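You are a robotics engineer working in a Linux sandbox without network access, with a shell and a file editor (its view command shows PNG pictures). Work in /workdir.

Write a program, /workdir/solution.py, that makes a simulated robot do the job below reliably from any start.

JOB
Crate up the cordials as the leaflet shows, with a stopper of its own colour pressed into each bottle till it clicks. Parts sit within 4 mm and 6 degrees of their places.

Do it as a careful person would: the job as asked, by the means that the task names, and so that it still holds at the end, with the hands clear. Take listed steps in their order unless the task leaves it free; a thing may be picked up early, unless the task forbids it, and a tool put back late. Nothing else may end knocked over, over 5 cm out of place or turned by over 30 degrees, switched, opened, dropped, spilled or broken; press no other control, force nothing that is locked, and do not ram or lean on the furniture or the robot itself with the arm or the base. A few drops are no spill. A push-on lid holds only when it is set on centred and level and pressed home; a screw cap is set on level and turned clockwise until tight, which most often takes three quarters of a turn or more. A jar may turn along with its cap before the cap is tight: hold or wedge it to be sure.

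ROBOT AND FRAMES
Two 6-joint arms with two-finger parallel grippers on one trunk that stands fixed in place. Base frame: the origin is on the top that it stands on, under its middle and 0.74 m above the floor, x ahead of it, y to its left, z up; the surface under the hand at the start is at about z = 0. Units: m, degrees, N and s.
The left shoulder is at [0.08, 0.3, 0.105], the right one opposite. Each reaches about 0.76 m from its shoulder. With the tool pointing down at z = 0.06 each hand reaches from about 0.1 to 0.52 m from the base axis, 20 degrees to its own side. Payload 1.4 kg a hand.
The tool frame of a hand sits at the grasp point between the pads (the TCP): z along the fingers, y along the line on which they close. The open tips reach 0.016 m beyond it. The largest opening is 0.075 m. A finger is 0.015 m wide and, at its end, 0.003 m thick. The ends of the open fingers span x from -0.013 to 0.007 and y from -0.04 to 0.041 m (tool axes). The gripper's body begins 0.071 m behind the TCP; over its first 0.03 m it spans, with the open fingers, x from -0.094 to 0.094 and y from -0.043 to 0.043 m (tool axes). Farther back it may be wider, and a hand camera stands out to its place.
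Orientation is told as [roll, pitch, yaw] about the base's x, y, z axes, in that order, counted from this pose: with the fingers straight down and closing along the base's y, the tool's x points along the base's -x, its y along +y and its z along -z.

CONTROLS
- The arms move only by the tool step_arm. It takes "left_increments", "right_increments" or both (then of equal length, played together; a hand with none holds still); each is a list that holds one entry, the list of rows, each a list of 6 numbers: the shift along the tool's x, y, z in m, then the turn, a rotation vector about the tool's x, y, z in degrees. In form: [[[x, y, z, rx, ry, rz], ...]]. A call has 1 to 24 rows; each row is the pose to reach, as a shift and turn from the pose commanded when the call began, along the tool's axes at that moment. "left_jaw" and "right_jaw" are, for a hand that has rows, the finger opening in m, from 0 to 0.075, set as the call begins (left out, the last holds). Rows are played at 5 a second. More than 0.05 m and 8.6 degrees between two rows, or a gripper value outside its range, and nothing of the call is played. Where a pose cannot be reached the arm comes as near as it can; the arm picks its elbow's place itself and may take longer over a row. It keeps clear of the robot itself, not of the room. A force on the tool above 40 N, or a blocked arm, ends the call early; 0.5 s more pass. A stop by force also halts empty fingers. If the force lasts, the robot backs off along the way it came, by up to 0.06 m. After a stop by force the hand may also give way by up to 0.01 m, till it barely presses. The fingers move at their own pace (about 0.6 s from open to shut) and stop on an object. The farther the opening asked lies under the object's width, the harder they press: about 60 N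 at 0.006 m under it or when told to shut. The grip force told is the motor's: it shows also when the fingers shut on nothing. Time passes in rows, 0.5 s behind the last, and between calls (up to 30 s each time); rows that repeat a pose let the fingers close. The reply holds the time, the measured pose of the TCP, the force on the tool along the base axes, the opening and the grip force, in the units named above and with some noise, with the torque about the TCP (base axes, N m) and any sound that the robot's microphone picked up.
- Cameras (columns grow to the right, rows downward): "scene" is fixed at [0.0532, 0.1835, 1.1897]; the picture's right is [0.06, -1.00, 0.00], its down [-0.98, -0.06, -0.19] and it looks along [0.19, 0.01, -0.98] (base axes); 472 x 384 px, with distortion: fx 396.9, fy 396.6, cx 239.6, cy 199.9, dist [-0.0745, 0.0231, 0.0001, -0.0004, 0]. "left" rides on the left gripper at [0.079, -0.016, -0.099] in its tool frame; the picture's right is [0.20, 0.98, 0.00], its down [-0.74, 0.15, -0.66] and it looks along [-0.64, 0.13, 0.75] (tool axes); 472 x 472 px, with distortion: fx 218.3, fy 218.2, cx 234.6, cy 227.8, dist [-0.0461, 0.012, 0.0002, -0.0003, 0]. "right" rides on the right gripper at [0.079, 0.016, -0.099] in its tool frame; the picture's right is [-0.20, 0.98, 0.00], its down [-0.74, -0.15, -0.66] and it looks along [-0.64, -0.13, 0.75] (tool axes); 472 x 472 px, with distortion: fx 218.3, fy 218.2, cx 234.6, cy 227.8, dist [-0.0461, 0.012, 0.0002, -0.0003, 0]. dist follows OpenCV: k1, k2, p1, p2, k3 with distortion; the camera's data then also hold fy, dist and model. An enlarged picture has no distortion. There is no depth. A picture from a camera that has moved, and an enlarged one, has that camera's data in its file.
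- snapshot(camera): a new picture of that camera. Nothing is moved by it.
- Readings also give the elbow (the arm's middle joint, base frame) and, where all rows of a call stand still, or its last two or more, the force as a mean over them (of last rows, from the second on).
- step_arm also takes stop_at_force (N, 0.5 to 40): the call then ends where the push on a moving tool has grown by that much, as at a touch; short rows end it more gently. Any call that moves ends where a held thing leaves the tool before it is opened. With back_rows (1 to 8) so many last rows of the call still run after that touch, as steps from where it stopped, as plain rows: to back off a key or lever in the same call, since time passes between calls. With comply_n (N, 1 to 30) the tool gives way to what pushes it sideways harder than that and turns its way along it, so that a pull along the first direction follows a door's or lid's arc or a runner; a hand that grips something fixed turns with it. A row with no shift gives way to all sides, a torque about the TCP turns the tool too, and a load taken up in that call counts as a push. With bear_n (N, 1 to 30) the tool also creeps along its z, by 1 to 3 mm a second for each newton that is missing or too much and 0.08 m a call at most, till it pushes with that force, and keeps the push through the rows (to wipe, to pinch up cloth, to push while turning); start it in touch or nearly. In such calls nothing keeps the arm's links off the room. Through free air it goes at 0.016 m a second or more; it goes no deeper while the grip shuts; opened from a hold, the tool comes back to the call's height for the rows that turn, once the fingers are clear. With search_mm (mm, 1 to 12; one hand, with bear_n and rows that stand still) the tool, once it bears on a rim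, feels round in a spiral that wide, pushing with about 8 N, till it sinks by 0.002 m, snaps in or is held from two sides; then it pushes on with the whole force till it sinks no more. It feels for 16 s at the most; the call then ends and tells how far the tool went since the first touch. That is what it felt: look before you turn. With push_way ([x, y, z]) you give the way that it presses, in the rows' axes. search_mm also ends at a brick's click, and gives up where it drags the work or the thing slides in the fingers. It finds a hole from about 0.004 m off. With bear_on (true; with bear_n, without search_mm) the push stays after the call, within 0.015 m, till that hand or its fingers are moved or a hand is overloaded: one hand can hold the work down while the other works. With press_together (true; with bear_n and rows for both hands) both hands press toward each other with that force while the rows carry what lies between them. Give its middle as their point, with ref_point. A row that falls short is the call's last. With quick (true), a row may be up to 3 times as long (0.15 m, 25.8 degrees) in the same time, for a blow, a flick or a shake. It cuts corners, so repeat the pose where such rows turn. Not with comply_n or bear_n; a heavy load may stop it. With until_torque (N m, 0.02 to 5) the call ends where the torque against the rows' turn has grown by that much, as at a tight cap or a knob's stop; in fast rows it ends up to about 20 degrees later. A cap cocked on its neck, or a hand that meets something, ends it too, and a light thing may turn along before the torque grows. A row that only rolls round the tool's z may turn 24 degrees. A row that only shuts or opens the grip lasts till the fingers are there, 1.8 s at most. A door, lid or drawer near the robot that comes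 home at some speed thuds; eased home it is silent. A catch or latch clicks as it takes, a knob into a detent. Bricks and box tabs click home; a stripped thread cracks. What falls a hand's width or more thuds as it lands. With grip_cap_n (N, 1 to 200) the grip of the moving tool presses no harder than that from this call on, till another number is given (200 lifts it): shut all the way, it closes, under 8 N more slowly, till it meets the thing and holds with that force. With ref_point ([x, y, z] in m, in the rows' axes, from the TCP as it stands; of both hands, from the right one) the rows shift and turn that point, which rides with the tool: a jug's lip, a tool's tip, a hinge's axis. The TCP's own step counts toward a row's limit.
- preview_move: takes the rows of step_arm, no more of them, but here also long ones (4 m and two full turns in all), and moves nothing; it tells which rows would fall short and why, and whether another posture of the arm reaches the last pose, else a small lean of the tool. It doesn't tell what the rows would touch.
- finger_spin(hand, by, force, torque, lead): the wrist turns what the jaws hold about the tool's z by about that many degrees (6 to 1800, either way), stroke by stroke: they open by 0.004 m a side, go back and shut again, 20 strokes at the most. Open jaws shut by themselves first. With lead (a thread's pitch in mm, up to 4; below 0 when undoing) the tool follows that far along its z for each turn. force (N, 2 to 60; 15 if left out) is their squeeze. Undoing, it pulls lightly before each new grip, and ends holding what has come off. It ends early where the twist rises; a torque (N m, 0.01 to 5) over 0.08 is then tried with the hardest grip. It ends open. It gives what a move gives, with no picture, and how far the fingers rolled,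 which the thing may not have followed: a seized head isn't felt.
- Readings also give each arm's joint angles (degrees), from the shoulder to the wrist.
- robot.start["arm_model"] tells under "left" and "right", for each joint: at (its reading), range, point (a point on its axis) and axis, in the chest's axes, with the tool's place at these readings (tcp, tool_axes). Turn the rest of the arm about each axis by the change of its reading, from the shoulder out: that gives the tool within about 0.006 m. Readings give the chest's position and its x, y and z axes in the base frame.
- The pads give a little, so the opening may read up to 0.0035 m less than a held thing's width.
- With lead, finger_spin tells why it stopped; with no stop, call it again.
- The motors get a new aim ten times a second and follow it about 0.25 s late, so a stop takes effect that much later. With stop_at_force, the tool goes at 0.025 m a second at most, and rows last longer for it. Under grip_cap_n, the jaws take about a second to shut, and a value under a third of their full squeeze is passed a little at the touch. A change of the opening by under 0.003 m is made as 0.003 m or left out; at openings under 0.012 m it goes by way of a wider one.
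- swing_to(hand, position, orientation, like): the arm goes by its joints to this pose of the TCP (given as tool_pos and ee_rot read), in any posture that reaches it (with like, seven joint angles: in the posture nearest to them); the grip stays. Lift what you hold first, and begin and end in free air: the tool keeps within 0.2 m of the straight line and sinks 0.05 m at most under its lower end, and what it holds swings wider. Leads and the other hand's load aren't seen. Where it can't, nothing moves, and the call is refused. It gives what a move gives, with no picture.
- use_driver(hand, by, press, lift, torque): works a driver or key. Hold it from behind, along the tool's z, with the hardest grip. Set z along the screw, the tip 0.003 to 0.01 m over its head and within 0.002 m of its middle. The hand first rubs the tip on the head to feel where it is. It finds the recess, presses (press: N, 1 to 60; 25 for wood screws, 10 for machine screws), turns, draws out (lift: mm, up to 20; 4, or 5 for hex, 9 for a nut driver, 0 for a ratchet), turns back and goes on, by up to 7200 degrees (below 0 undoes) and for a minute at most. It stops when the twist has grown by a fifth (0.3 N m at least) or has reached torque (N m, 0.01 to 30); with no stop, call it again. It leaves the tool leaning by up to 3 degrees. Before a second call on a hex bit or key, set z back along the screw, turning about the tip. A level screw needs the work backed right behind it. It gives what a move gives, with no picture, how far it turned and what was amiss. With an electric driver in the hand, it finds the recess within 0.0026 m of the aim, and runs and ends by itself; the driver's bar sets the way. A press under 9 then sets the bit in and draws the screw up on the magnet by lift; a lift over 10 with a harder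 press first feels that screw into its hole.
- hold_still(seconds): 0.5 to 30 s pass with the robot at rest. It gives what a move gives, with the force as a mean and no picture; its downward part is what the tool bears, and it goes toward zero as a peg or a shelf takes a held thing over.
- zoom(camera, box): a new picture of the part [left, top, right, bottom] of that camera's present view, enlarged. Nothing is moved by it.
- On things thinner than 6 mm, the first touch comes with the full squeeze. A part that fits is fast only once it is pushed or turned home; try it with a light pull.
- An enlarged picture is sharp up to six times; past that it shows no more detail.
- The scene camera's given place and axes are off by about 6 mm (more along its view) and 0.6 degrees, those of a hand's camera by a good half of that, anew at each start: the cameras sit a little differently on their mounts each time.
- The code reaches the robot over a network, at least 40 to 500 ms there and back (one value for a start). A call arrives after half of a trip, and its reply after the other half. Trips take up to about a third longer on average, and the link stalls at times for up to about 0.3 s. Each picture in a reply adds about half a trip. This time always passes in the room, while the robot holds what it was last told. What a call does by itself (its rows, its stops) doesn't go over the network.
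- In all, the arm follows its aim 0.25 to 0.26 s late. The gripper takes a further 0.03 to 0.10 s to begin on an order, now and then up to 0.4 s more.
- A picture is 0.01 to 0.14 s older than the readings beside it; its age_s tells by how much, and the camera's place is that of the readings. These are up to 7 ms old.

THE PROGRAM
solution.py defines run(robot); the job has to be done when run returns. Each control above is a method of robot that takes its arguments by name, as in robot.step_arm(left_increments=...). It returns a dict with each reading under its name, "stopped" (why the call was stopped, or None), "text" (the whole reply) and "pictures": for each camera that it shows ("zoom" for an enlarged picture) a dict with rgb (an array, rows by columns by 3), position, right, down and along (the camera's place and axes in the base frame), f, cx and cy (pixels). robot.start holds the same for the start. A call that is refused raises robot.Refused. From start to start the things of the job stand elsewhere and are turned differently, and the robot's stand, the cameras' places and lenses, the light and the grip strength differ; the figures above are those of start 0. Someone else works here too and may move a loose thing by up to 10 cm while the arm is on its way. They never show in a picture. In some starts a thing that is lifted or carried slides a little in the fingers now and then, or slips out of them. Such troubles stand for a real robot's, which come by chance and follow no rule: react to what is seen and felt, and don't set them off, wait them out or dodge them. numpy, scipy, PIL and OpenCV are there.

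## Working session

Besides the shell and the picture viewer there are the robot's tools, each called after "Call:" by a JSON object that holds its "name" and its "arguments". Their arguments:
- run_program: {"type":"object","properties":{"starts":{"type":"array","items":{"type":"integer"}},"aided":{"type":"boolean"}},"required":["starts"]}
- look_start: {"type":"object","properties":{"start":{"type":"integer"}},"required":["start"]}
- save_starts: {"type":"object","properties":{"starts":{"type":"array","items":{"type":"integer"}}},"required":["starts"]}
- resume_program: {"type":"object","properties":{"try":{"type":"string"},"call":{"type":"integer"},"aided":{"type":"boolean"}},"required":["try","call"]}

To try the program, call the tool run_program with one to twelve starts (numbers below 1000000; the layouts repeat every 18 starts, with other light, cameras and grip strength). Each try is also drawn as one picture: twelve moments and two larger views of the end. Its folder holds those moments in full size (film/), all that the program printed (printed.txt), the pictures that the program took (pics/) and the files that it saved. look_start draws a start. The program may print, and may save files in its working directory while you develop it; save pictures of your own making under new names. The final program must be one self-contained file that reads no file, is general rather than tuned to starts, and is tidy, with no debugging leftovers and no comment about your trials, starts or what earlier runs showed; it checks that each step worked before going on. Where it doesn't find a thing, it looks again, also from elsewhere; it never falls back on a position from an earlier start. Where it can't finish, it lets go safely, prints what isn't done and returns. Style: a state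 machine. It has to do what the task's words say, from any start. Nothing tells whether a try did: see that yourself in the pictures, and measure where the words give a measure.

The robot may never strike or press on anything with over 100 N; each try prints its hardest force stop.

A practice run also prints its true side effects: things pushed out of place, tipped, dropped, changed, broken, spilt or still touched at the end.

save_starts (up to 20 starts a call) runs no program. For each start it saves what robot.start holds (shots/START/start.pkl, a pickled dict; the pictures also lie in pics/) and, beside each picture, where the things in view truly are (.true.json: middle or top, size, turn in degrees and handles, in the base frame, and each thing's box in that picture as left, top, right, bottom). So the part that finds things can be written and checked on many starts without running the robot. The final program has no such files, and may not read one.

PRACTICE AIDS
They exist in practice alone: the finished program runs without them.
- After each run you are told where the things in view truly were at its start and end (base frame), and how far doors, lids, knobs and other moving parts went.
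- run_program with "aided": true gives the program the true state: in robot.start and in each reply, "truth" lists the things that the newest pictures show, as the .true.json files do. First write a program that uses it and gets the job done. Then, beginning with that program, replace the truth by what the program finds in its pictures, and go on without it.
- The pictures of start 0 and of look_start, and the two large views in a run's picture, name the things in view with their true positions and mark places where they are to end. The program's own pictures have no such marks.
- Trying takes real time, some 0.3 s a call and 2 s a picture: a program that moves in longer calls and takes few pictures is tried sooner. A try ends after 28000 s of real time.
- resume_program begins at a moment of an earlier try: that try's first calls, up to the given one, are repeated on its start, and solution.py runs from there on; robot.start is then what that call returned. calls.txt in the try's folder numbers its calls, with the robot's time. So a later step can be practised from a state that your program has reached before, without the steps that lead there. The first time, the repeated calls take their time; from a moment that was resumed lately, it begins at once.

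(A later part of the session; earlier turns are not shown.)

Call:
{"name": "run_program", "arguments": {"starts": [208,200,201,202,203,204,205,206,207,210,212,213], "aided": true}}

```text
start 208: the program ran to its end; ended at 1545 s after 768 calls; force stops 0; side effects: none; picture: runs/037_start208/film.png
truly, at the start (base frame, m): cordial crate middle [0.365, 0.013, 0.037], turned -77.0 degrees; long divider middle [0.47, 0.29, 0.055], turned -70.0 degrees; short divider middle [0.376, 0.257, 0.055], turned -70.0 degrees; short divider middle [0.423, 0.274, 0.055], turned -70.0 degrees; plum cordial bottle middle [0.394, -0.242, 0.083], turned -8.0 degrees; apple cordial bottle middle [0.195, -0.207, 0.083], turned 33.0 degrees; rhubarb cordial bottle middle [0.58, -0.191, 0.083], turned 44.0 degrees; rhubarb cordial bottle middle [0.548, -0.28, 0.083], turned 84.0 degrees; apple cordial bottle middle [0.555, -0.103, 0.083], turned -150.0 degrees; plum cordial bottle middle [0.326, -0.374, 0.083], turned -40.0 degrees; purple stopper middle [0.241, -0.392, 0.015], turned 38.0 degrees; yellow stopper middle [0.21, 0.294, 0.015], turned -162.0 degrees; pink stopper middle [0.356, -0.127, 0.015], turned -91.0 degrees; pink stopper middle [0.158, 0.018, 0.015], turned -15.0 degrees; yellow stopper middle [0.285, -0.216, 0.015], turned 22.0 degrees; purple stopper middle [0.2, 0.22, 0.015], turned 21.0 degrees
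truly, at the end (base frame, m): cordial crate middle [0.365, 0.013, 0.037], turned -77.0 degrees; long divider middle [0.365, 0.012, 0.051], turned -77.0 degrees; short divider middle [0.372, -0.017, 0.051], turned 13.0 degrees; short divider middle [0.359, 0.04, 0.051], turned 12.0 degrees; plum cordial bottle middle [0.382, 0.075, 0.091], turned 14.0 degrees; apple cordial bottle middle [0.395, 0.018, 0.091], turned 67.0 degrees; rhubarb cordial bottle middle [0.323, 0.063, 0.091], turned 47.0 degrees; rhubarb cordial bottle middle [0.406, -0.038, 0.091], turned 106.0 degrees; apple cordial bottle middle [0.336, 0.003, 0.091], turned -139.0 degrees; plum cordial bottle middle [0.349, -0.052, 0.091], turned 12.0 degrees; purple stopper middle [0.349, -0.052, 0.174], turned 141.0 degrees; yellow stopper middle [0.336, 0.003, 0.174], turned -170.0 degrees; pink stopper middle [0.406, -0.038, 0.174], turned -139.0 degrees; pink stopper middle [0.323, 0.063, 0.174], turned 19.0 degrees; yellow stopper middle [0.395, 0.018, 0.174], turned 55.0 degrees; purple stopper middle [0.382, 0.075, 0.174], turned 3.0 degrees
The crate is packed and all bottles are stoppered.
pictures 282 time 1544.0 rss 264
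calls 769 cpu 113

start 200: the program ran to its end; ended at 1578 s after 789 calls; force stops 0; side effects: none; picture: runs/037_start200/film.png
truly, at the start (base frame, m): cordial crate middle [0.388, -0.073, 0.037], turned 99.0 degrees; long divider middle [0.439, 0.304, 0.055], turned -70.0 degrees; short divider middle [0.345, 0.269, 0.055], turned -70.0 degrees; short divider middle [0.392, 0.287, 0.055], turned -70.0 degrees; plum cordial bottle middle [0.346, -0.46, 0.083], turned 76.0 degrees; apple cordial bottle middle [0.576, -0.144, 0.083], turned -29.0 degrees; rhubarb cordial bottle middle [0.351, -0.255, 0.083], turned -6.0 degrees; rhubarb cordial bottle middle [0.25, -0.198, 0.026], turned 115.0 degrees; apple cordial bottle middle [0.448, -0.277, 0.083], turned -99.0 degrees; plum cordial bottle middle [0.141, -0.114, 0.083], turned 48.0 degrees; purple stopper middle [0.447, 0.088, 0.015], turned -89.0 degrees; yellow stopper middle [0.38, 0.087, 0.015], turned -172.0 degrees; pink stopper middle [0.57, 0.044, 0.015], turned 38.0 degrees; pink stopper middle [0.325, 0.082, 0.015], turned 136.0 degrees; yellow stopper middle [0.185, -0.017, 0.015], turned 134.0 degrees; purple stopper middle [0.13, 0.105, 0.015], turned 98.0 degrees
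truly, at the end (base frame, m): cordial crate middle [0.388, -0.073, 0.037], turned 99.0 degrees; long divider middle [0.389, -0.073, 0.051], turned -81.0 degrees; short divider middle [0.393, -0.102, 0.051], turned 9.0 degrees; short divider middle [0.384, -0.044, 0.051], turned 10.0 degrees; plum cordial bottle middle [0.409, -0.009, 0.091], turned 147.0 degrees; apple cordial bottle middle [0.419, -0.068, 0.091], turned 9.0 degrees; rhubarb cordial bottle middle [0.428, -0.127, 0.091], turned 42.0 degrees; rhubarb cordial bottle middle [0.351, -0.018, 0.091], turned -138.0 degrees; apple cordial bottle middle [0.36, -0.077, 0.091], turned -52.0 degrees; plum cordial bottle middle [0.37, -0.135, 0.091], turned 36.0 degrees; purple stopper middle [0.409, -0.009, 0.174], turned -79.0 degrees; yellow stopper middle [0.36, -0.077, 0.174], turned -175.0 degrees; pink stopper middle [0.428, -0.127, 0.174], turned 28.0 degrees; pink stopper middle [0.351, -0.018, 0.174], turned 136.0 degrees; yellow stopper middle [0.419, -0.068, 0.174], turned 131.0 degrees; purple stopper middle [0.37, -0.135, 0.174], turned 66.0 degrees
The crate is packed and all bottles are stoppered.
pictures 306 time 1577.3 rss 297
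calls 790 cpu 130

start 201: the program ran to its end; ended at 1774 s after 781 calls; force stops 0; side effects: none; picture: runs/037_start201/film.png
truly, at the start (base frame, m): cordial crate middle [0.401, 0.018, 0.037], turned -92.0 degrees; long divider middle [0.379, 0.263, 0.055], turned -99.0 degrees; short divider middle [0.28, 0.278, 0.055], turned -99.0 degrees; short divider middle [0.329, 0.271, 0.055], turned -99.0 degrees; plum cordial bottle middle [0.246, -0.396, 0.083], turned 153.0 degrees; apple cordial bottle middle [0.548, -0.347, 0.083], turned -73.0 degrees; rhubarb cordial bottle middle [0.334, -0.351, 0.083], turned -154.0 degrees; rhubarb cordial bottle middle [0.561, -0.081, 0.083], turned -121.0 degrees; apple cordial bottle middle [0.111, -0.151, 0.083], turned 9.0 degrees; plum cordial bottle middle [0.621, -0.218, 0.083], turned 95.0 degrees; yellow stopper middle [0.203, 0.017, 0.015], turned 98.0 degrees; pink stopper middle [0.424, -0.195, 0.015], turned -91.0 degrees; pink stopper middle [0.331, -0.257, 0.015], turned 17.0 degrees; yellow stopper middle [0.151, 0.053, 0.015], turned -19.0 degrees; purple stopper middle [0.459, 0.205, 0.015], turned 99.0 degrees; divider rack middle [0.329, 0.271, 0.013], turned -99.0 degrees
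truly, at the end (base frame, m): cordial crate middle [0.401, 0.018, 0.037], turned -92.0 degrees; long divider middle [0.402, 0.019, 0.051], turned 87.0 degrees; short divider middle [0.402, 0.049, 0.051], turned 176.0 degrees; short divider middle [0.4, -0.011, 0.051], turned 177.0 degrees; plum cordial bottle middle [0.368, -0.039, 0.091], turned -151.0 degrees; apple cordial bottle middle [0.371, 0.023, 0.091], turned -5.0 degrees; rhubarb cordial bottle middle [0.427, -0.043, 0.091], turned -106.0 degrees; rhubarb cordial bottle middle [0.373, 0.079, 0.091], turned -74.0 degrees; apple cordial bottle middle [0.431, 0.016, 0.091], turned 47.0 degrees; plum cordial bottle middle [0.433, 0.078, 0.091], turned 162.0 degrees; purple stopper middle [0.368, -0.039, 0.174], turned -92.0 degrees; yellow stopper middle [0.371, 0.023, 0.174], turned -24.0 degrees; pink stopper middle [0.427, -0.043, 0.174], turned -72.0 degrees; pink stopper middle [0.373, 0.079, 0.174], turned 57.0 degrees; yellow stopper middle [0.431, 0.016, 0.174], turned -12.0 degrees; purple stopper middle [0.433, 0.078, 0.174], turned 75.0 degrees
The crate is packed and all bottles are stoppered.
pictures 301 time 1773.2 rss 339
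calls 782 cpu 137

start 202: the program ran to its end; ended at 1748 s after 903 calls; force stops 0; side effects: none; picture: runs/037_start202/film.png
truly, at the start (base frame, m): cordial crate middle [0.396, -0.118, 0.037], turned -123.0 degrees; long divider middle [0.496, 0.119, 0.055], turned -89.0 degrees; short divider middle [0.396, 0.117, 0.055], turned -89.0 degrees; short divider middle [0.446, 0.118, 0.055], turned -89.0 degrees; plum cordial bottle middle [0.224, -0.504, 0.083], turned -7.0 degrees; apple cordial bottle middle [0.396, -0.408, 0.083], turned -171.0 degrees; rhubarb cordial bottle middle [0.538, -0.524, 0.083], turned -10.0 degrees; rhubarb cordial bottle middle [0.544, -0.403, 0.083], turned 116.0 degrees; apple cordial bottle middle [0.232, -0.422, 0.083], turned -37.0 degrees; plum cordial bottle middle [0.341, -0.327, 0.083], turned 18.0 degrees; purple stopper middle [0.285, 0.116, 0.015], turned -33.0 degrees; yellow stopper middle [0.196, 0.044, 0.015], turned 91.0 degrees; pink stopper middle [0.164, -0.007, 0.015], turned 46.0 degrees; pink stopper middle [0.517, -0.325, 0.015], turned -89.0 degrees; yellow stopper middle [0.146, -0.236, 0.015], turned -139.0 degrees; purple stopper middle [0.539, -0.175, 0.015], turned 21.0 degrees
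truly, at the end (base frame, m): cordial crate middle [0.372, -0.181, 0.037], turned -100.0 degrees; long divider middle [0.372, -0.18, 0.051], turned -100.0 degrees; short divider middle [0.377, -0.151, 0.051], turned 171.0 degrees; short divider middle [0.368, -0.21, 0.051], turned 169.0 degrees; plum cordial bottle middle [0.412, -0.128, 0.091], turned 83.0 degrees; apple cordial bottle middle [0.344, -0.174, 0.091], turned -112.0 degrees; rhubarb cordial bottle middle [0.392, -0.245, 0.091], turned 40.0 degrees; rhubarb cordial bottle middle [0.353, -0.117, 0.091], turned 146.0 degrees; apple cordial bottle middle [0.402, -0.184, 0.091], turned 30.0 degrees; plum cordial bottle middle [0.333, -0.234, 0.091], turned 58.0 degrees; purple stopper middle [0.412, -0.128, 0.174], turned -73.0 degrees; yellow stopper middle [0.402, -0.184, 0.174], turned -176.0 degrees; pink stopper middle [0.392, -0.245, 0.174], turned -3.0 degrees; pink stopper middle [0.353, -0.117, 0.174], turned -70.0 degrees; yellow stopper middle [0.344, -0.174, 0.174], turned -89.0 degrees; purple stopper middle [0.333, -0.234, 0.174], turned -29.0 degrees
Trouble: the crate is not where it was.
Trouble: swing_to was refused: it found no way there; nothing moved.
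Trouble: swing_to was refused: it found no way there; nothing moved.
Trouble: the right arm was stopped.
Trouble: the left arm was stopped.
The crate is packed and all bottles are stoppered.
pictures 331 time 1747.6 rss 351
calls 904 cpu 152

start 203: the program ran to its end; ended at 2050 s after 864 calls; force stops 0; side effects: none; picture: runs/037_start203/film.png
truly, at the start (base frame, m): cordial crate middle [0.417, 0.127, 0.037], turned 164.0 degrees; long divider middle [0.47, 0.355, 0.055], turned -112.0 degrees; short divider middle [0.378, 0.393, 0.055], turned -112.0 degrees; short divider middle [0.424, 0.374, 0.055], turned -112.0 degrees; plum cordial bottle middle [0.473, -0.308, 0.083], turned -156.0 degrees; apple cordial bottle middle [0.388, -0.205, 0.083], turned -22.0 degrees; rhubarb cordial bottle middle [0.64, 0.094, 0.083], turned -67.0 degrees; rhubarb cordial bottle middle [0.146, -0.051, 0.083], turned -148.0 degrees; apple cordial bottle middle [0.433, -0.121, 0.083], turned 167.0 degrees; plum cordial bottle middle [0.281, -0.131, 0.083], turned -23.0 degrees; purple stopper middle [0.243, -0.294, 0.015], turned -167.0 degrees; yellow stopper middle [0.155, 0.341, 0.015], turned 54.0 degrees; pink stopper middle [0.192, 0.155, 0.013], turned -66.0 degrees; pink stopper middle [0.565, -0.132, 0.015], turned 78.0 degrees; yellow stopper middle [0.265, 0.385, 0.015], turned 14.0 degrees; purple stopper middle [0.341, -0.058, 0.015], turned -147.0 degrees
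truly, at the end (base frame, m): cordial crate middle [0.383, 0.13, 0.037], turned 177.0 degrees; long divider middle [0.382, 0.13, 0.051], turned 177.0 degrees; short divider middle [0.411, 0.129, 0.051], turned 88.0 degrees; short divider middle [0.352, 0.132, 0.051], turned 87.0 degrees; plum cordial bottle middle [0.44, 0.1, 0.091], turned -108.0 degrees; apple cordial bottle middle [0.382, 0.102, 0.091], turned 7.0 degrees; rhubarb cordial bottle middle [0.323, 0.101, 0.091], turned -79.0 degrees; rhubarb cordial bottle middle [0.441, 0.158, 0.091], turned -120.0 degrees; apple cordial bottle middle [0.383, 0.159, 0.091], turned 174.0 degrees; plum cordial bottle middle [0.324, 0.162, 0.091], turned -6.0 degrees; purple stopper middle [0.44, 0.1, 0.174], turned -140.0 degrees; yellow stopper middle [0.382, 0.102, 0.174], turned 71.0 degrees; pink stopper middle [0.441, 0.158, 0.174], turned 52.0 degrees; pink stopper middle [0.323, 0.101, 0.174], turned 116.0 degrees; yellow stopper middle [0.383, 0.159, 0.174], turned -69.0 degrees; purple stopper middle [0.324, 0.162, 0.174], turned -141.0 degrees
The crate is packed and all bottles are stoppered.
pictures 315 time 2048.8 rss 287
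calls 865 cpu 159

start 204: the program ran to its end; ended at 1341 s after 720 calls; force stops 0; side effects: none; picture: runs/037_start204/film.png
truly, at the start (base frame, m): cordial crate middle [0.403, 0.201, 0.037], turned -89.0 degrees; long divider middle [0.4, 0.508, 0.055], turned -91.0 degrees; short divider middle [0.3, 0.51, 0.055], turned -91.0 degrees; short divider middle [0.35, 0.509, 0.055], turned -91.0 degrees; plum cordial bottle middle [0.311, -0.142, 0.083], turned -58.0 degrees; apple cordial bottle middle [0.249, 0.0, 0.083], turned 150.0 degrees; rhubarb cordial bottle middle [0.336, 0.035, 0.083], turned -151.0 degrees; rhubarb cordial bottle middle [0.119, 0.121, 0.083], turned -158.0 degrees; apple cordial bottle middle [0.162, -0.056, 0.083], turned -118.0 degrees; plum cordial bottle middle [0.524, 0.151, 0.083], turned 148.0 degrees; purple stopper middle [0.166, 0.207, 0.015], turned 52.0 degrees; yellow stopper middle [0.609, 0.238, 0.015], turned 146.0 degrees; pink stopper middle [0.296, 0.109, 0.015], turned 154.0 degrees; pink stopper middle [0.471, 0.057, 0.015], turned 138.0 degrees; yellow stopper middle [0.192, 0.113, 0.015], turned -78.0 degrees; purple stopper middle [0.398, 0.375, 0.015], turned 164.0 degrees
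truly, at the end (base frame, m): cordial crate middle [0.404, 0.201, 0.037], turned -89.0 degrees; long divider middle [0.403, 0.201, 0.051], turned 91.0 degrees; short divider middle [0.403, 0.231, 0.051], turned 180.0 degrees; short divider middle [0.404, 0.172, 0.051], turned -179.0 degrees; plum cordial bottle middle [0.377, 0.143, 0.091], turned -36.0 degrees; apple cordial bottle middle [0.375, 0.201, 0.091], turned 172.0 degrees; rhubarb cordial bottle middle [0.371, 0.261, 0.091], turned -149.0 degrees; rhubarb cordial bottle middle [0.433, 0.144, 0.091], turned -106.0 degrees; apple cordial bottle middle [0.433, 0.202, 0.091], turned -97.0 degrees; plum cordial bottle middle [0.43, 0.26, 0.091], turned 108.0 degrees; purple stopper middle [0.43, 0.26, 0.174], turned -19.0 degrees; yellow stopper middle [0.433, 0.202, 0.174], turned 104.0 degrees; pink stopper middle [0.371, 0.261, 0.174], turned 135.0 degrees; pink stopper middle [0.433, 0.144, 0.174], turned 150.0 degrees; yellow stopper middle [0.375, 0.201, 0.174], turned -107.0 degrees; purple stopper middle [0.377, 0.143, 0.174], turned -147.0 degrees
The crate is packed and all bottles are stoppered.
pictures 257 time 1340.5 rss 332
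calls 721 cpu 108

start 205: the program ran to its end; ended at 1343 s after 747 calls; force stops 0; side effects: none; picture: runs/037_start205/film.png
truly, at the start (base frame, m): cordial crate middle [0.404, 0.23, 0.037], turned -82.0 degrees; long divider middle [0.444, 0.498, 0.055], turned -72.0 degrees; short divider middle [0.349, 0.466, 0.055], turned -72.0 degrees; short divider middle [0.397, 0.482, 0.055], turned -72.0 degrees; plum cordial bottle middle [0.233, -0.008, 0.083], turned 68.0 degrees; apple cordial bottle middle [0.379, -0.222, 0.083], turned 143.0 degrees; rhubarb cordial bottle middle [0.238, -0.188, 0.083], turned 157.0 degrees; rhubarb cordial bottle middle [0.648, 0.084, 0.083], turned -101.0 degrees; apple cordial bottle middle [0.106, -0.063, 0.083], turned 142.0 degrees; plum cordial bottle middle [0.361, -0.024, 0.083], turned 83.0 degrees; yellow stopper middle [0.345, 0.052, 0.015], turned -94.0 degrees; pink stopper middle [0.17, 0.077, 0.015], turned -168.0 degrees; pink stopper middle [0.294, 0.166, 0.013], turned -83.0 degrees; yellow stopper middle [0.556, 0.066, 0.015], turned 112.0 degrees; purple stopper middle [0.554, 0.136, 0.015], turned -116.0 degrees; stopper block middle [0.25, 0.22, 0.009], turned -91.0 degrees
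truly, at the end (base frame, m): cordial crate middle [0.404, 0.23, 0.037], turned -82.0 degrees; long divider middle [0.404, 0.23, 0.051], turned 98.0 degrees; short divider middle [0.408, 0.201, 0.051], turned -172.0 degrees; short divider middle [0.399, 0.259, 0.051], turned -172.0 degrees; plum cordial bottle middle [0.424, 0.292, 0.091], turned 97.0 degrees; apple cordial bottle middle [0.433, 0.233, 0.091], turned 162.0 degrees; rhubarb cordial bottle middle [0.44, 0.177, 0.091], turned -153.0 degrees; rhubarb cordial bottle middle [0.366, 0.283, 0.091], turned -123.0 degrees; apple cordial bottle middle [0.373, 0.225, 0.091], turned -171.0 degrees; plum cordial bottle middle [0.383, 0.166, 0.091], turned 111.0 degrees; purple stopper middle [0.383, 0.166, 0.174], turned 5.0 degrees; yellow stopper middle [0.373, 0.225, 0.174], turned -56.0 degrees; pink stopper middle [0.44, 0.177, 0.174], turned -127.0 degrees; pink stopper middle [0.366, 0.283, 0.174], turned -100.0 degrees; yellow stopper middle [0.433, 0.233, 0.174], turned 100.0 degrees; purple stopper middle [0.424, 0.292, 0.174], turned -135.0 degrees
The crate is packed and all bottles are stoppered.
pictures 266 time 1343.0 rss 282
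calls 748 cpu 126

start 206: the program ran to its end; ended at 1567 s after 900 calls; force stops 0; side effects: none; picture: runs/037_start206/film.png
truly, at the start (base frame, m): cordial crate middle [0.417, -0.04, 0.037], turned -9.0 degrees; long divider middle [0.259, 0.196, 0.055], turned -29.0 degrees; short divider middle [0.211, 0.108, 0.055], turned -29.0 degrees; short divider middle [0.235, 0.152, 0.055], turned -29.0 degrees; plum cordial bottle middle [0.688, -0.363, 0.083], turned 151.0 degrees; apple cordial bottle middle [0.751, -0.147, 0.083], turned -147.0 degrees; rhubarb cordial bottle middle [0.329, -0.441, 0.083], turned 147.0 degrees; rhubarb cordial bottle middle [0.532, -0.182, 0.083], turned -38.0 degrees; apple cordial bottle middle [0.514, -0.324, 0.083], turned 99.0 degrees; plum cordial bottle middle [0.435, -0.473, 0.083], turned 157.0 degrees; purple stopper middle [0.461, -0.218, 0.015], turned 114.0 degrees; yellow stopper middle [0.202, -0.021, 0.015], turned -39.0 degrees; pink stopper middle [0.334, -0.304, 0.015], turned 130.0 degrees; pink stopper middle [0.586, 0.023, 0.015], turned 50.0 degrees; yellow stopper middle [0.114, -0.095, 0.015], turned -4.0 degrees; purple stopper middle [0.159, 0.025, 0.015], turned 16.0 degrees
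truly, at the end (base frame, m): cordial crate middle [0.418, -0.04, 0.037], turned -9.0 degrees; long divider middle [0.418, -0.04, 0.051], turned -9.0 degrees; short divider middle [0.447, -0.045, 0.051], turned -96.0 degrees; short divider middle [0.389, -0.035, 0.051], turned -98.0 degrees; plum cordial bottle middle [0.472, -0.079, 0.091], turned -158.0 degrees; apple cordial bottle middle [0.416, -0.069, 0.091], turned -115.0 degrees; rhubarb cordial bottle middle [0.482, -0.019, 0.091], turned -150.0 degrees; rhubarb cordial bottle middle [0.357, -0.059, 0.091], turned -7.0 degrees; apple cordial bottle middle [0.421, -0.009, 0.091], turned 131.0 degrees; plum cordial bottle middle [0.365, 0.0, 0.091], turned -160.0 degrees; purple stopper middle [0.471, -0.079, 0.174], turned 144.0 degrees; yellow stopper middle [0.416, -0.069, 0.174], turned -150.0 degrees; pink stopper middle [0.357, -0.059, 0.174], turned 170.0 degrees; pink stopper middle [0.482, -0.019, 0.174], turned 82.0 degrees; yellow stopper middle [0.421, -0.009, 0.174], turned 37.0 degrees; purple stopper middle [0.365, 0.0, 0.174], turned -21.0 degrees
Trouble: the apple stopper is not between the fingers.
The crate is packed and all bottles are stoppered.
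pictures 358 time 1566.1 rss 285
calls 901 cpu 142

start 207: the program ran to its end; ended at 817 s after 492 calls; force stops 0; side effects: none; picture: runs/037_start207/film.png
truly, at the start (base frame, m): cordial crate middle [0.363, 0.199, 0.037], turned -85.0 degrees; long divider middle [0.464, 0.507, 0.055], turned -70.0 degrees; short divider middle [0.37, 0.473, 0.055], turned -70.0 degrees; short divider middle [0.417, 0.49, 0.055], turned -70.0 degrees; plum cordial bottle middle [0.105, 0.14, 0.083], turned 50.0 degrees; apple cordial bottle middle [0.375, -0.252, 0.083], turned -163.0 degrees; rhubarb cordial bottle middle [0.11, -0.015, 0.083], turned 41.0 degrees; rhubarb cordial bottle middle [0.321, 0.032, 0.083], turned 1.0 degrees; apple cordial bottle middle [0.327, -0.147, 0.083], turned -38.0 degrees; plum cordial bottle middle [0.416, -0.095, 0.083], turned 72.0 degrees; purple stopper middle [0.494, 0.061, 0.015], turned 87.0 degrees; yellow stopper middle [0.184, 0.217, 0.015], turned 11.0 degrees; pink stopper middle [0.466, 0.341, 0.015], turned 109.0 degrees; pink stopper middle [0.264, 0.407, 0.015], turned -166.0 degrees; yellow stopper middle [0.479, 0.152, 0.015], turned -57.0 degrees; purple stopper middle [0.525, 0.258, 0.015], turned -130.0 degrees
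truly, at the end (base frame, m): cordial crate middle [0.363, 0.199, 0.037], turned -85.0 degrees; long divider middle [0.453, 0.428, 0.052], turned -77.0 degrees; short divider middle [0.37, 0.473, 0.055], turned -70.0 degrees; short divider middle [0.414, 0.489, 0.055], turned -70.0 degrees; plum cordial bottle middle [0.105, 0.14, 0.083], turned 50.0 degrees; apple cordial bottle middle [0.375, -0.252, 0.083], turned -163.0 degrees; rhubarb cordial bottle middle [0.11, -0.015, 0.083], turned 41.0 degrees; rhubarb cordial bottle middle [0.321, 0.032, 0.083], turned 1.0 degrees; apple cordial bottle middle [0.327, -0.147, 0.083], turned -38.0 degrees; plum cordial bottle middle [0.416, -0.095, 0.083], turned 72.0 degrees; purple stopper middle [0.494, 0.061, 0.015], turned 87.0 degrees; yellow stopper middle [0.184, 0.217, 0.015], turned 11.0 degrees; pink stopper middle [0.466, 0.341, 0.015], turned 109.0 degrees; pink stopper middle [0.264, 0.407, 0.015], turned -166.0 degrees; yellow stopper middle [0.479, 0.152, 0.015], turned -57.0 degrees; purple stopper middle [0.525, 0.258, 0.015], turned -130.0 degrees
Trouble: the long divider does not go into its place.
Trouble: the long divider does not go into its place.
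Trouble: the long divider does not go into its place.
Trouble: the long divider does not go into its place.
Trouble: the long divider can't be set down as it is held.
Trouble: the long divider can't be set down as it is held.
Trouble: the long divider can't be set down as it is held.
Trouble: the left arm is too short.
Trouble: the left arm is too short.
Not done: long divider, short divider, short divider, rhubarb bottle, apple bottle, plum bottle, plum bottle, apple bottle, rhubarb bottle, rhubarb stopper, apple stopper, plum stopper, plum stopper, apple stopper, rhubarb stopper.
pictures 193 time 816.9 rss 332
calls 493 cpu 161

start 210: the simulator could not run this start; take another

start 212: the program ran to its end; ended at 1951 s after 830 calls; force stops 0; side effects: none; picture: runs/037_start212/film.png
truly, at the start (base frame, m): cordial crate middle [0.405, 0.014, 0.037], turned -92.0 degrees; long divider middle [0.44, 0.246, 0.055], turned -89.0 degrees; short divider middle [0.34, 0.245, 0.055], turned -89.0 degrees; short divider middle [0.387, 0.246, 0.055], turned -89.0 degrees; plum cordial bottle middle [0.177, -0.204, 0.083], turned -68.0 degrees; apple cordial bottle middle [0.375, -0.356, 0.083], turned 107.0 degrees; rhubarb cordial bottle middle [0.338, -0.185, 0.083], turned -89.0 degrees; apple cordial bottle middle [0.142, -0.092, 0.083], turned -77.0 degrees; plum cordial bottle middle [0.552, -0.075, 0.083], turned 117.0 degrees; purple stopper middle [0.155, 0.086, 0.015], turned -143.0 degrees; yellow stopper middle [0.547, 0.023, 0.015], turned 52.0 degrees; pink stopper middle [0.23, 0.248, 0.015], turned -120.0 degrees; pink stopper middle [0.549, -0.168, 0.015], turned 145.0 degrees; yellow stopper middle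 [0.294, 0.067, 0.015], turned 106.0 degrees; purple stopper middle [0.277, 0.152, 0.013], turned 87.0 degrees; divider rack middle [0.39, 0.246, 0.013], turned -89.0 degrees
truly, at the end (base frame, m): cordial crate middle [0.405, 0.014, 0.037], turned -92.0 degrees; long divider middle [0.405, 0.014, 0.051], turned -92.0 degrees; short divider middle [0.407, 0.044, 0.051], turned -3.0 degrees; short divider middle [0.404, -0.015, 0.051], turned -6.0 degrees; plum cordial bottle middle [0.435, 0.072, 0.091], turned -41.0 degrees; apple cordial bottle middle [0.377, 0.018, 0.091], turned 174.0 degrees; rhubarb cordial bottle middle [0.378, 0.074, 0.091], turned -74.0 degrees; rhubarb cordial bottle middle [0.433, -0.047, 0.091], turned 117.0 degrees; apple cordial bottle middle [0.435, 0.01, 0.091], turned -50.0 degrees; plum cordial bottle middle [0.375, -0.042, 0.091], turned 142.0 degrees; purple stopper middle [0.435, 0.072, 0.174], turned -134.0 degrees; yellow stopper middle [0.377, 0.018, 0.174], turned 77.0 degrees; pink stopper middle [0.378, 0.074, 0.174], turned 174.0 degrees; pink stopper middle [0.433, -0.047, 0.174], turned 170.0 degrees; yellow stopper middle [0.435, 0.01, 0.174], turned 64.0 degrees; purple stopper middle [0.375, -0.042, 0.174], turned 117.0 degrees
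The crate is packed and all bottles are stoppered.
pictures 285 time 1950.1 rss 330
calls 831 cpu 128

start 213: the program ran to its end; ended at 1504 s after 770 calls; force stops 0; side effects: none; picture: runs/037_start213/film.png
truly, at the start (base frame, m): cordial crate middle [0.359, -0.06, 0.037], turned -82.0 degrees; long divider middle [0.373, 0.167, 0.055], turned -93.0 degrees; short divider middle [0.273, 0.173, 0.055], turned -93.0 degrees; short divider middle [0.323, 0.17, 0.055], turned -93.0 degrees; plum cordial bottle middle [0.171, -0.433, 0.083], turned 121.0 degrees; apple cordial bottle middle [0.513, -0.332, 0.083], turned -147.0 degrees; rhubarb cordial bottle middle [0.463, -0.231, 0.083], turned 102.0 degrees; rhubarb cordial bottle middle [0.292, -0.49, 0.083], turned 29.0 degrees; apple cordial bottle middle [0.354, -0.293, 0.083], turned -166.0 degrees; plum cordial bottle middle [0.518, -0.147, 0.083], turned 113.0 degrees; purple stopper middle [0.535, -0.243, 0.015], turned 35.0 degrees; yellow stopper middle [0.439, 0.126, 0.015], turned 170.0 degrees; pink stopper middle [0.102, 0.054, 0.015], turned 142.0 degrees; pink stopper middle [0.245, -0.074, 0.015], turned 80.0 degrees; purple stopper middle [0.445, 0.076, 0.015], turned -92.0 degrees; divider rack middle [0.323, 0.17, 0.013], turned -93.0 degrees
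truly, at the end (base frame, m): cordial crate middle [0.36, -0.06, 0.037], turned -82.0 degrees; long divider middle [0.36, -0.061, 0.051], turned -81.0 degrees; short divider middle [0.365, -0.09, 0.051], turned -172.0 degrees; short divider middle [0.355, -0.032, 0.051], turned -171.0 degrees; plum cordial bottle middle [0.38, 0.002, 0.091], turned -148.0 degrees; apple cordial bottle middle [0.33, -0.065, 0.091], turned -88.0 degrees; rhubarb cordial bottle middle [0.323, -0.006, 0.091], turned 131.0 degrees; rhubarb cordial bottle middle [0.398, -0.115, 0.091], turned 117.0 degrees; apple cordial bottle middle [0.39, -0.056, 0.091], turned -108.0 degrees; plum cordial bottle middle [0.338, -0.123, 0.091], turned 142.0 degrees; purple stopper middle [0.338, -0.123, 0.174], turned 74.0 degrees; yellow stopper middle [0.33, -0.065, 0.174], turned 61.0 degrees; pink stopper middle [0.323, -0.006, 0.174], turned 162.0 degrees; pink stopper middle [0.398, -0.115, 0.174], turned 127.0 degrees; yellow stopper middle [0.39, -0.056, 0.174], turned 89.0 degrees; purple stopper middle [0.38, 0.002, 0.174], turned -32.0 degrees
Trouble: the apple stopper is not where it was.
The crate is packed and all bottles are stoppered.
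pictures 291 time 1503.6 rss 281
calls 771 cpu 132
```

```bash
cd /workdir; ./lg 037_start207 25 130 | grep -v "fit [a-z]* 0\.\|fit [a-z]* $\|THING.*stopper\|THING.*bottle" | cut -c1-175 | head -150
```

```text
 26 FOUND rhubarb bottle left [107.3 -12.4 82.5] err[-2.7 2.6 -0.5] tilt 0.0/0
 26 FOUND apple bottle left [ 376.1 -257. 82.5] err[ 1.1 -5. -0.5] tilt 0.0/0
 26 FOUND plum bottle left [102.6 143.3 82.5] err[-2.4 3.3 -0.5] tilt 0.0/0
 55 BETTER apple stopper [ 15.7 4. 16.9 30.3 -59.2 -47.8] err[-0.2 -9.6 -1.9] tilt 64.3/0
 60 CHOOSE
 60 THING leaflet [642. 534. 133.2] unproven
 60 THING crate [362.4 200.4 36.6] err[-0.6 1.4 -0.4] tilt 0.0/0 
 60 THING rack [417.2 491.7 12.8] 
 60 THING block [244.8 201.4 8.9] unproven
 60 THING long divider [464.7 508.7 54.3] err[ 0.7 1.7 -0.7] tilt 0.1/0 
 60 THING short divider [416.7 492.3 54.5] err[-0.3 2.3 -0.5] tilt 0.2/0 
 60 THING short divider [371. 473.3 54.8] err[ 1. 0.3 -0.2] tilt 0.5/0 
 60 zero [ 0.1 0.6 -1.2 -0.2 0.1 -1.9] mount [-0.5 2.3 4.3 0. -0.2 -0.1] sd [0.8 0.5 0.6]
 60 zero [ 0.3 0.8 0.3 1.8 -0.1 0.1] mount [ 1.2 -2.1 -0.7 -0.1 -0. -0.1] sd [0.8 0.5 0.7]
 60 APPROACH long divider [464.7 508.7 54.3] left lean -25 [-58. 0. 80.] price 6.9 to [362.5 200.4 7.6]
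 62 go right [ 47. 30. -45. -23. -3. 51.] miss [-5.9 3. 0.8]
 64 go left [ 21. 34. -47. -6. 25. -91.] miss [ 1.2 -1.7 0.7]
 67 go left [ 21. 46. -41. -5. 25. -91.] miss [-1.6 -1.2 -1.5]
 67 REACH
 69 fit left long divider n109 s0.61 err[ 0.1 1.1 -0.7] tilt 0.2/0
 69 fit scene long divider n78 s0.77 err[ 0.1 1.9 -0.7] tilt 0.1/0
 70 glide l miss [-1. 0.1 1.3] push 0.0 F [5. 2. 1.] jaw 22.0 tilt 0.4
 71 fit left long divider n80 s0.64 err[-0.1 1.4 -0.5] tilt 0.2/0
 72 glide l miss [0.5 2.3 0.2] push 0.0 F [-2. -0. 1.] jaw 22.0 tilt 0.6
 73 glide l miss [-2.1 0.6 -2.3] push 0.0 F [5. 2. 2.] jaw 22.0 tilt 0.5
 74 glide l miss [-1.3 0.4 -0.6] push 0.0 F [ 0. 1. -2.] jaw 22.0 tilt 0.2
 75 glide l miss [-0.3 0.5 -0.2] push 0.0 F [-0. 0. 0.] jaw 22.0 tilt 0.2
 75 GRASP
 76 LIFT
 77 glide l miss [2.4 0.5 2.3] h 33.0 push 0.0 F [-6. -1. -2.] jaw 3.0 tilt 0.7
 79 fit left long divider n56 s0.69 err[-2.8 0.2 -0.8] tilt 0.6/1 miss [101.9 307. 33.7]
 79 fit scene long divider n100 s0.65 err[-2.3 0.7 -0. ] tilt 0.8/1 miss [102.6 307.5 34.4]
 80 CARRY
 84 go left [ -9. 5. 7. -19. -24. 107.] miss [-0.5 -0.3 0.8]
 84 ALIGN
 85 TRUTH NEW stopper block [245. 200. 9.] -90.0 0
 88 fit left long divider n52 s0.73 err[ 0.4 -0.3 1. ] tilt 0.8/0 | crate n97 s0.82 err[-1.7 0.2 -0.5] tilt 0.0/0 miss [-0.6 3. 84.5]
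 88 fit right long divider n97 s0.43 err[ 0.9 -0.4 0.7] tilt 0.8/0 | crate n220 s0.66 err[-1.7 0.2 -0.5] tilt 0.0/0 miss [-0.2 3. 84.2]
 88 fit scene long divider n117 s0.44 err[ 1.1 -0.1 0.3] tilt 0.7/0 | crate n216 s0.77 err[-1.4 0.4 -0.5] tilt 0.0/0 miss [-0.3 2.9 83.8]
 88 BETTER long divider [-4. 0.8 -1.3 -0.1 1.5 0.9] err[ 1.1 -0.1 0.3] tilt 0.7/0
 88 fit left long divider n55 s0.89 err[ 0.3 -3.4 1.2] tilt 0.7/0 | crate n94 s0.82 err[-1.7 0.2 -0.5] tilt 0.0/0 miss [-0.5 -0.8 84.7]
 88 fit right long divider n59 s0.53 err[ 0.9 -3.4 0.5] tilt 0.8/0 | crate n220 s0.65 err[-1.6 0.1 -0.5] tilt 0.0/0 miss [ 0.1 -0.7 84. ]
 88 fit scene long divider n115 s0.67 err[ 0.7 -3.3 -1.6] tilt 1.0/0 | crate n217 s0.77 err[-1.4 0.4 -0.5] tilt 0.0/0 miss [-0.4 -1.2 81.9]
 89 glide l miss [0.4 0.2 1.6] h 73.6 push 0.0 F [ 0. -0. 2.] jaw 3.0 tilt 0.3
 90 glide l miss [0.2 0.8 0.7] h 72.7 push 0.0 F [-0. 1. 0.] jaw 3.0 tilt 0.3
 91 glide l miss [-0.2 0.4 -0.4] h 71.6 push 0.0 F [-3. -1. -1.] jaw 3.0 tilt 0.2
 94 fit left long divider n54 s0.67 err[ 0.9 -4.5 -2.2] tilt 0.7/1 | crate n102 s0.82 err[-1.5 0.1 -0.5] tilt 0.0/0 miss [-0.7 -1.1 70.3]
 94 fit right long divider n77 s0.65 err[ 0.8 -4.5 -1.7] tilt 0.7/1 | crate n218 s0.71 err[-1.4 0.2 -0.5] tilt 0.0/0 miss [-1. -1.2 70.8]
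 94 fit scene long divider n124 s0.65 err[ 1.3 -4. -1.3] tilt 0.5/1 | crate n225 s0.85 err[-1.2 0.4 -0.5] tilt 0.0/0 miss [-0.8 -0.7 71.2]
 95 glide l miss [ 0.6 -0.2 -0.4] h 71.6 push 0.0 F [-0. -1. -2.] jaw 3.0 tilt 0.2
 95 LOWER
 96 glide l miss [-1.1 0.1 -0.3] h 66.2 push 0.0 F [ 3. -0. 2.] jaw 3.0 tilt 0.4
 97 glide l miss [-1.2 0.1 1.2] h 62.8 push 0.0 F [3. 0. 2.] jaw 3.0 tilt 0.3
 98 glide l miss [-0.4 -0.3 5.3] h 61.9 push 0.0 F [ 2. -0. 6.] jaw 3.0 tilt 0.3
 99 glide l miss [-0.1 -1. 5.2] h 60.1 push 1.0 F [ 2. -1. 7.] jaw 3.0 tilt 0.3
 100 glide l miss [ 1.8 -0.3 1.2] h 66.2 push 0.0 F [-4. 0. -2.] jaw 3.0 tilt 0.3
 103 fit left long divider n54 s0.87 err[ 1.8 -5.2 -2.8] tilt 0.4/3 | crate n102 s0.86 err[-1. 0.8 -0.5] tilt 0.0/0 miss [ 1. -0.7 65.8]
 103 fit right long divider n73 s0.61 err[ 1.7 -5.3 -2.6] tilt 0.4/3 | crate n220 s0.73 err[-1.2 0.6 -0.5] tilt 0.0/0 miss [ 1.1 -0.6 65.9]
 103 fit scene long divider n124 s0.57 err[ 2. -5. -1.7] tilt 1.0/3 | crate n229 s0.84 err[-1.2 0.6 -0.5] tilt 0.0/0 miss [ 1.2 0.2 66.8]
 104 glide l miss [ 1. 1.2 -0.7] h 67.6 push 0.0 F [ 2. -1. 0.] jaw 3.0 tilt 0.6
 105 glide l miss [0.6 0.3 0.1] h 68.4 push 0.0 F [ 4. -0. 1.] jaw 3.0 tilt 0.2
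 106 glide l miss [-1.6 0.7 -0.2] h 63.2 push 0.0 F [ 4. -0. 1.] jaw 3.0 tilt 0.3
 107 glide l miss [-1.8 0.5 3.3] h 61.7 push 0.0 F [3. 1. 5.] jaw 3.0 tilt 0.2
 108 glide l miss [-0.9 -2.4 4.7] h 53.1 push 0.0 F [ 2. -1. 6.] jaw 3.0 tilt 0.4
 109 glide l miss [-0.2 -3.9 11.7] h 50.1 push 0.0 F [ 2. -2. 11.] jaw 3.0 tilt 1.0
 110 glide l miss [-0. -2.2 1.6] h 56.7 push 0.0 F [-3. -0. -2.] jaw 3.0 tilt 0.5
 113 fit left long divider n35 s0.72 err[ 1.9 -8. -7.7] tilt 0.4/7 | crate n104 s0.81 err[-1.1 0.5 -0.5] tilt 0.0/0 miss [-0.7 -0.6 55.9]
 113 fit right long divider n70 s0.58 err[ 1.7 -8. -7.4] tilt 0.4/7 | crate n213 s0.73 err[-1.2 0.5 -0.5] tilt 0.0/0 miss [-0.8 -0.6 56.1]
 113 fit scene long divider n111 s0.36 err[ 1.8 -7.8 -7.4] tilt 0.4/7 | crate n236 s0.85 err[-1.2 0.5 -0.5] tilt 0.0/0 miss [-0.7 -0.3 56.1]
 113 BETTER long divider [-0.1 1.1 0. 0.2 0.3 0.8] err[ 1.8 -7.8 -7.4] tilt 0.4/7
 113 fit left long divider n50 s0.86 err[ 0.8 -8.1 -8.3] tilt 0.6/7 | crate n104 s0.81 err[-1.1 0.5 -0.5] tilt 0.0/0 miss [-2.1 -1.1 55.3]
 113 fit right long divider n96 s0.66 err[ 0.7 -8.2 -8.6] tilt 0.6/7 | crate n213 s0.74 err[-1.2 0.5 -0.5] tilt 0.0/0 miss [-1.9 -1.1 55. ]
 113 fit scene long divider n111 s0.28 err[ 0.8 -7.9 -8.4] tilt 0.6/7 | crate n245 s0.83 err[-1.2 0.5 -0.5] tilt 0.0/0 miss [-1.8 -0.8 55.1]
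 113 NEG long divider scene seen 0.00 match 0.00 n111 s0.28 err[ 0.8 -7.9 -8.4] tilt 0.6/7
 114 glide l miss [-0.2 -0.5 1.2] h 57.1 push 0.0 F [-3. -1. -2.] jaw 3.0 tilt 0.4
 115 glide l miss [-1.9 -0.5 1. ] h 48.2 push 0.0 F [-2. -1. 2.] jaw 3.0 tilt 0.1
 116 glide l miss [-1.5 -0.6 10.5] h 47.6 push 0.0 F [ 2. -2. 12.] jaw 3.0 tilt 0.2
 117 glide l miss [-0.9 -0.7 7.5] h 48.1 push 1.0 F [ 1. -1. 9.] jaw 3.0 tilt 0.3
 118 glide l miss [ 0.6 -0.7 -1.2] h 52.0 push 0.0 F [-3. -1. -1.] jaw 3.0 tilt 0.1
 121 fit left long divider n49 s0.82 err[ 0.5 -9.9 -9.6] tilt 0.7/8 | crate n108 s0.82 err[-1.4 0.6 -0.5] tilt 0.0/0 miss [ 0.8 -1. 50.9]
 121 fit right long divider n73 s0.65 err[ 0.5 -9.9 -9.7] tilt 0.7/8 | crate n213 s0.71 err[-1.2 0.6 -0.5] tilt 0.0/0 miss [ 0.8 -1. 50.8]
 121 fit scene long divider n107 s0.27 err[ 0.7 -9.7 -9.8] tilt 0.7/8 | crate n242 s0.82 err[-1.2 0.6 -0.5] tilt 0.0/0 miss [ 0.9 -0.8 50.8]
 121 BETTER long divider [ 0.3 0.1 2.2 0.1 -0.3 0.1] err[ 0.7 -9.7 -9.8] tilt 0.7/8
 121 fit left long divider n34 s0.79 err[ 0.4 -9.9 -8.3] tilt 0.5/8 | crate n108 s0.82 err[-1.4 0.6 -0.5] tilt 0.0/0 miss [ 0.6 -0.8 52.3]
 121 fit right long divider n97 s0.69 err[ 0.5 -9.9 -8.9] tilt 0.5/8 | crate n213 s0.71 err[-1.3 0.6 -0.5] tilt 0.0/0 miss [ 0.8 -0.8 51.7]
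 121 fit scene long divider n108 s0.27 err[ 0.6 -9.8 -8.5] tilt 0.6/8 | crate n237 s0.84 err[-1.2 0.6 -0.5] tilt 0.0/0 miss [ 0.8 -0.8 52.1]
 121 NEG long divider scene seen 0.00 match 0.00 n108 s0.27 err[ 0.6 -9.8 -8.5] tilt 0.6/8
 122 glide l miss [ 1.8 -0.2 -0.1] h 53.1 push 0.0 F [-1. -0. -2.] jaw 3.0 tilt 0.4
 123 glide l miss [ 1.7 -0.3 0.2] h 53.3 push 0.0 F [ 1. 0. -0.] jaw 3.0 tilt 0.4
 124 glide l miss [-1.2 1.1 0.6] h 53.7 push 0.0 F [-0. 0. -3.] jaw 3.0 tilt 0.3
 125 glide l miss [-0.6 0.7 0.4] h 53.6 push 0.0 F [ 4. -1. 2.] jaw 3.0 tilt 0.2
 126 glide l miss [-1.6 0.4 3.8] h 47.4 push 0.0 F [ 2. -0. 6.] jaw 3.0 tilt 0.2
 127 glide l miss [-0.2 0.6 13.3] h 46.9 push 0.0 F [ 2. -1. 11.] jaw 3.0 tilt 0.9
 128 glide l miss [1.3 0.3 8.2] h 48.0 push 2.5 F [-1. -3. 8.] jaw 3.0 tilt 1.0
 129 glide l miss [ 0.9 2.5 -0.4] h 52.6 push 0.0 F [-3. 1. -0.] jaw 3.0 tilt 0.5
```

```bash
cd /workdir && ./py tmp/fits.py 037_start207 86 87 88 119 120 121 s=0.9 c=3; sed -n 137,175p src/shapes.py
```

```text
class Divider(Shape):
    height, half_thickness, half_slot, slot_end, mass = 0.086, 0.002, 0.0026, 0.0415, 0.04

    def __init__(self, length, slots, slots_up):
        self.half, self.radius = length / 2, np.hypot(length, self.height) / 2
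        h, H, s, end = self.half, self.height, self.half_slot, self.slot_end
        self.solids = [box((-h, h), (-self.half_thickness, self.half_thickness), (0, H))]
        slotted = [(h, H)]
        for x in sorted(slots, reverse=True):
            slotted += [(x + s + 0.003, H), (x + s, H - 0.004), (x + s, end),
                        (x - s, end), (x - s, H - 0.004), (x - s - 0.003, H)]
        outline = np.array(slotted + [(-h, H), (-h, 0), (h, 0)])
        self.outline = outline if slots_up else (outline * [1, -1] + [0, H])[::-1]
        self.balls = np.array([(x, 0, z, 0.002) for x in steps(0.002 - h, h - 0.002, 0.014)
                               for z in steps(0.002, H - 0.002, 0.017)])

    def marks(self, step):
        return frame_edges(self.half, self.half_thickness, self.height, step, 1)

    def edges(self, eye, step):
        t, found = self.half_thickness, []
        for a, b in zip(self.outline, np.roll(self.outline, -1, 0)):
            if norm(b - a) < 0.01:
                continue
            out = unit([b[1] - a[1], 0, a[0] - b[0]])
            rim_seen = out @ (eye - [a[0], 0, a[1]]) > 0
            for side in (-1, 1):
                face_seen = eye[1] * side > t
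                if rim_seen or face_seen:
                    change = LIGHTER if face_seen and rim_seen and out[2] > 0.9 else ANY
                    across = out - [0, side, 0] if change is LIGHTER else ANY
                    found.append(line_edge((a[0], side * t, a[1]), (b[0], side * t, b[1]), step, across, change))
        return found


class Block(Shape):
    """The bar with holes that lies on the table. It is only kept clear of."""
    half, height, radius, pitch, hole = (0.145, 0.02), 0.018, 0.147, 0.048, 0.0098
```

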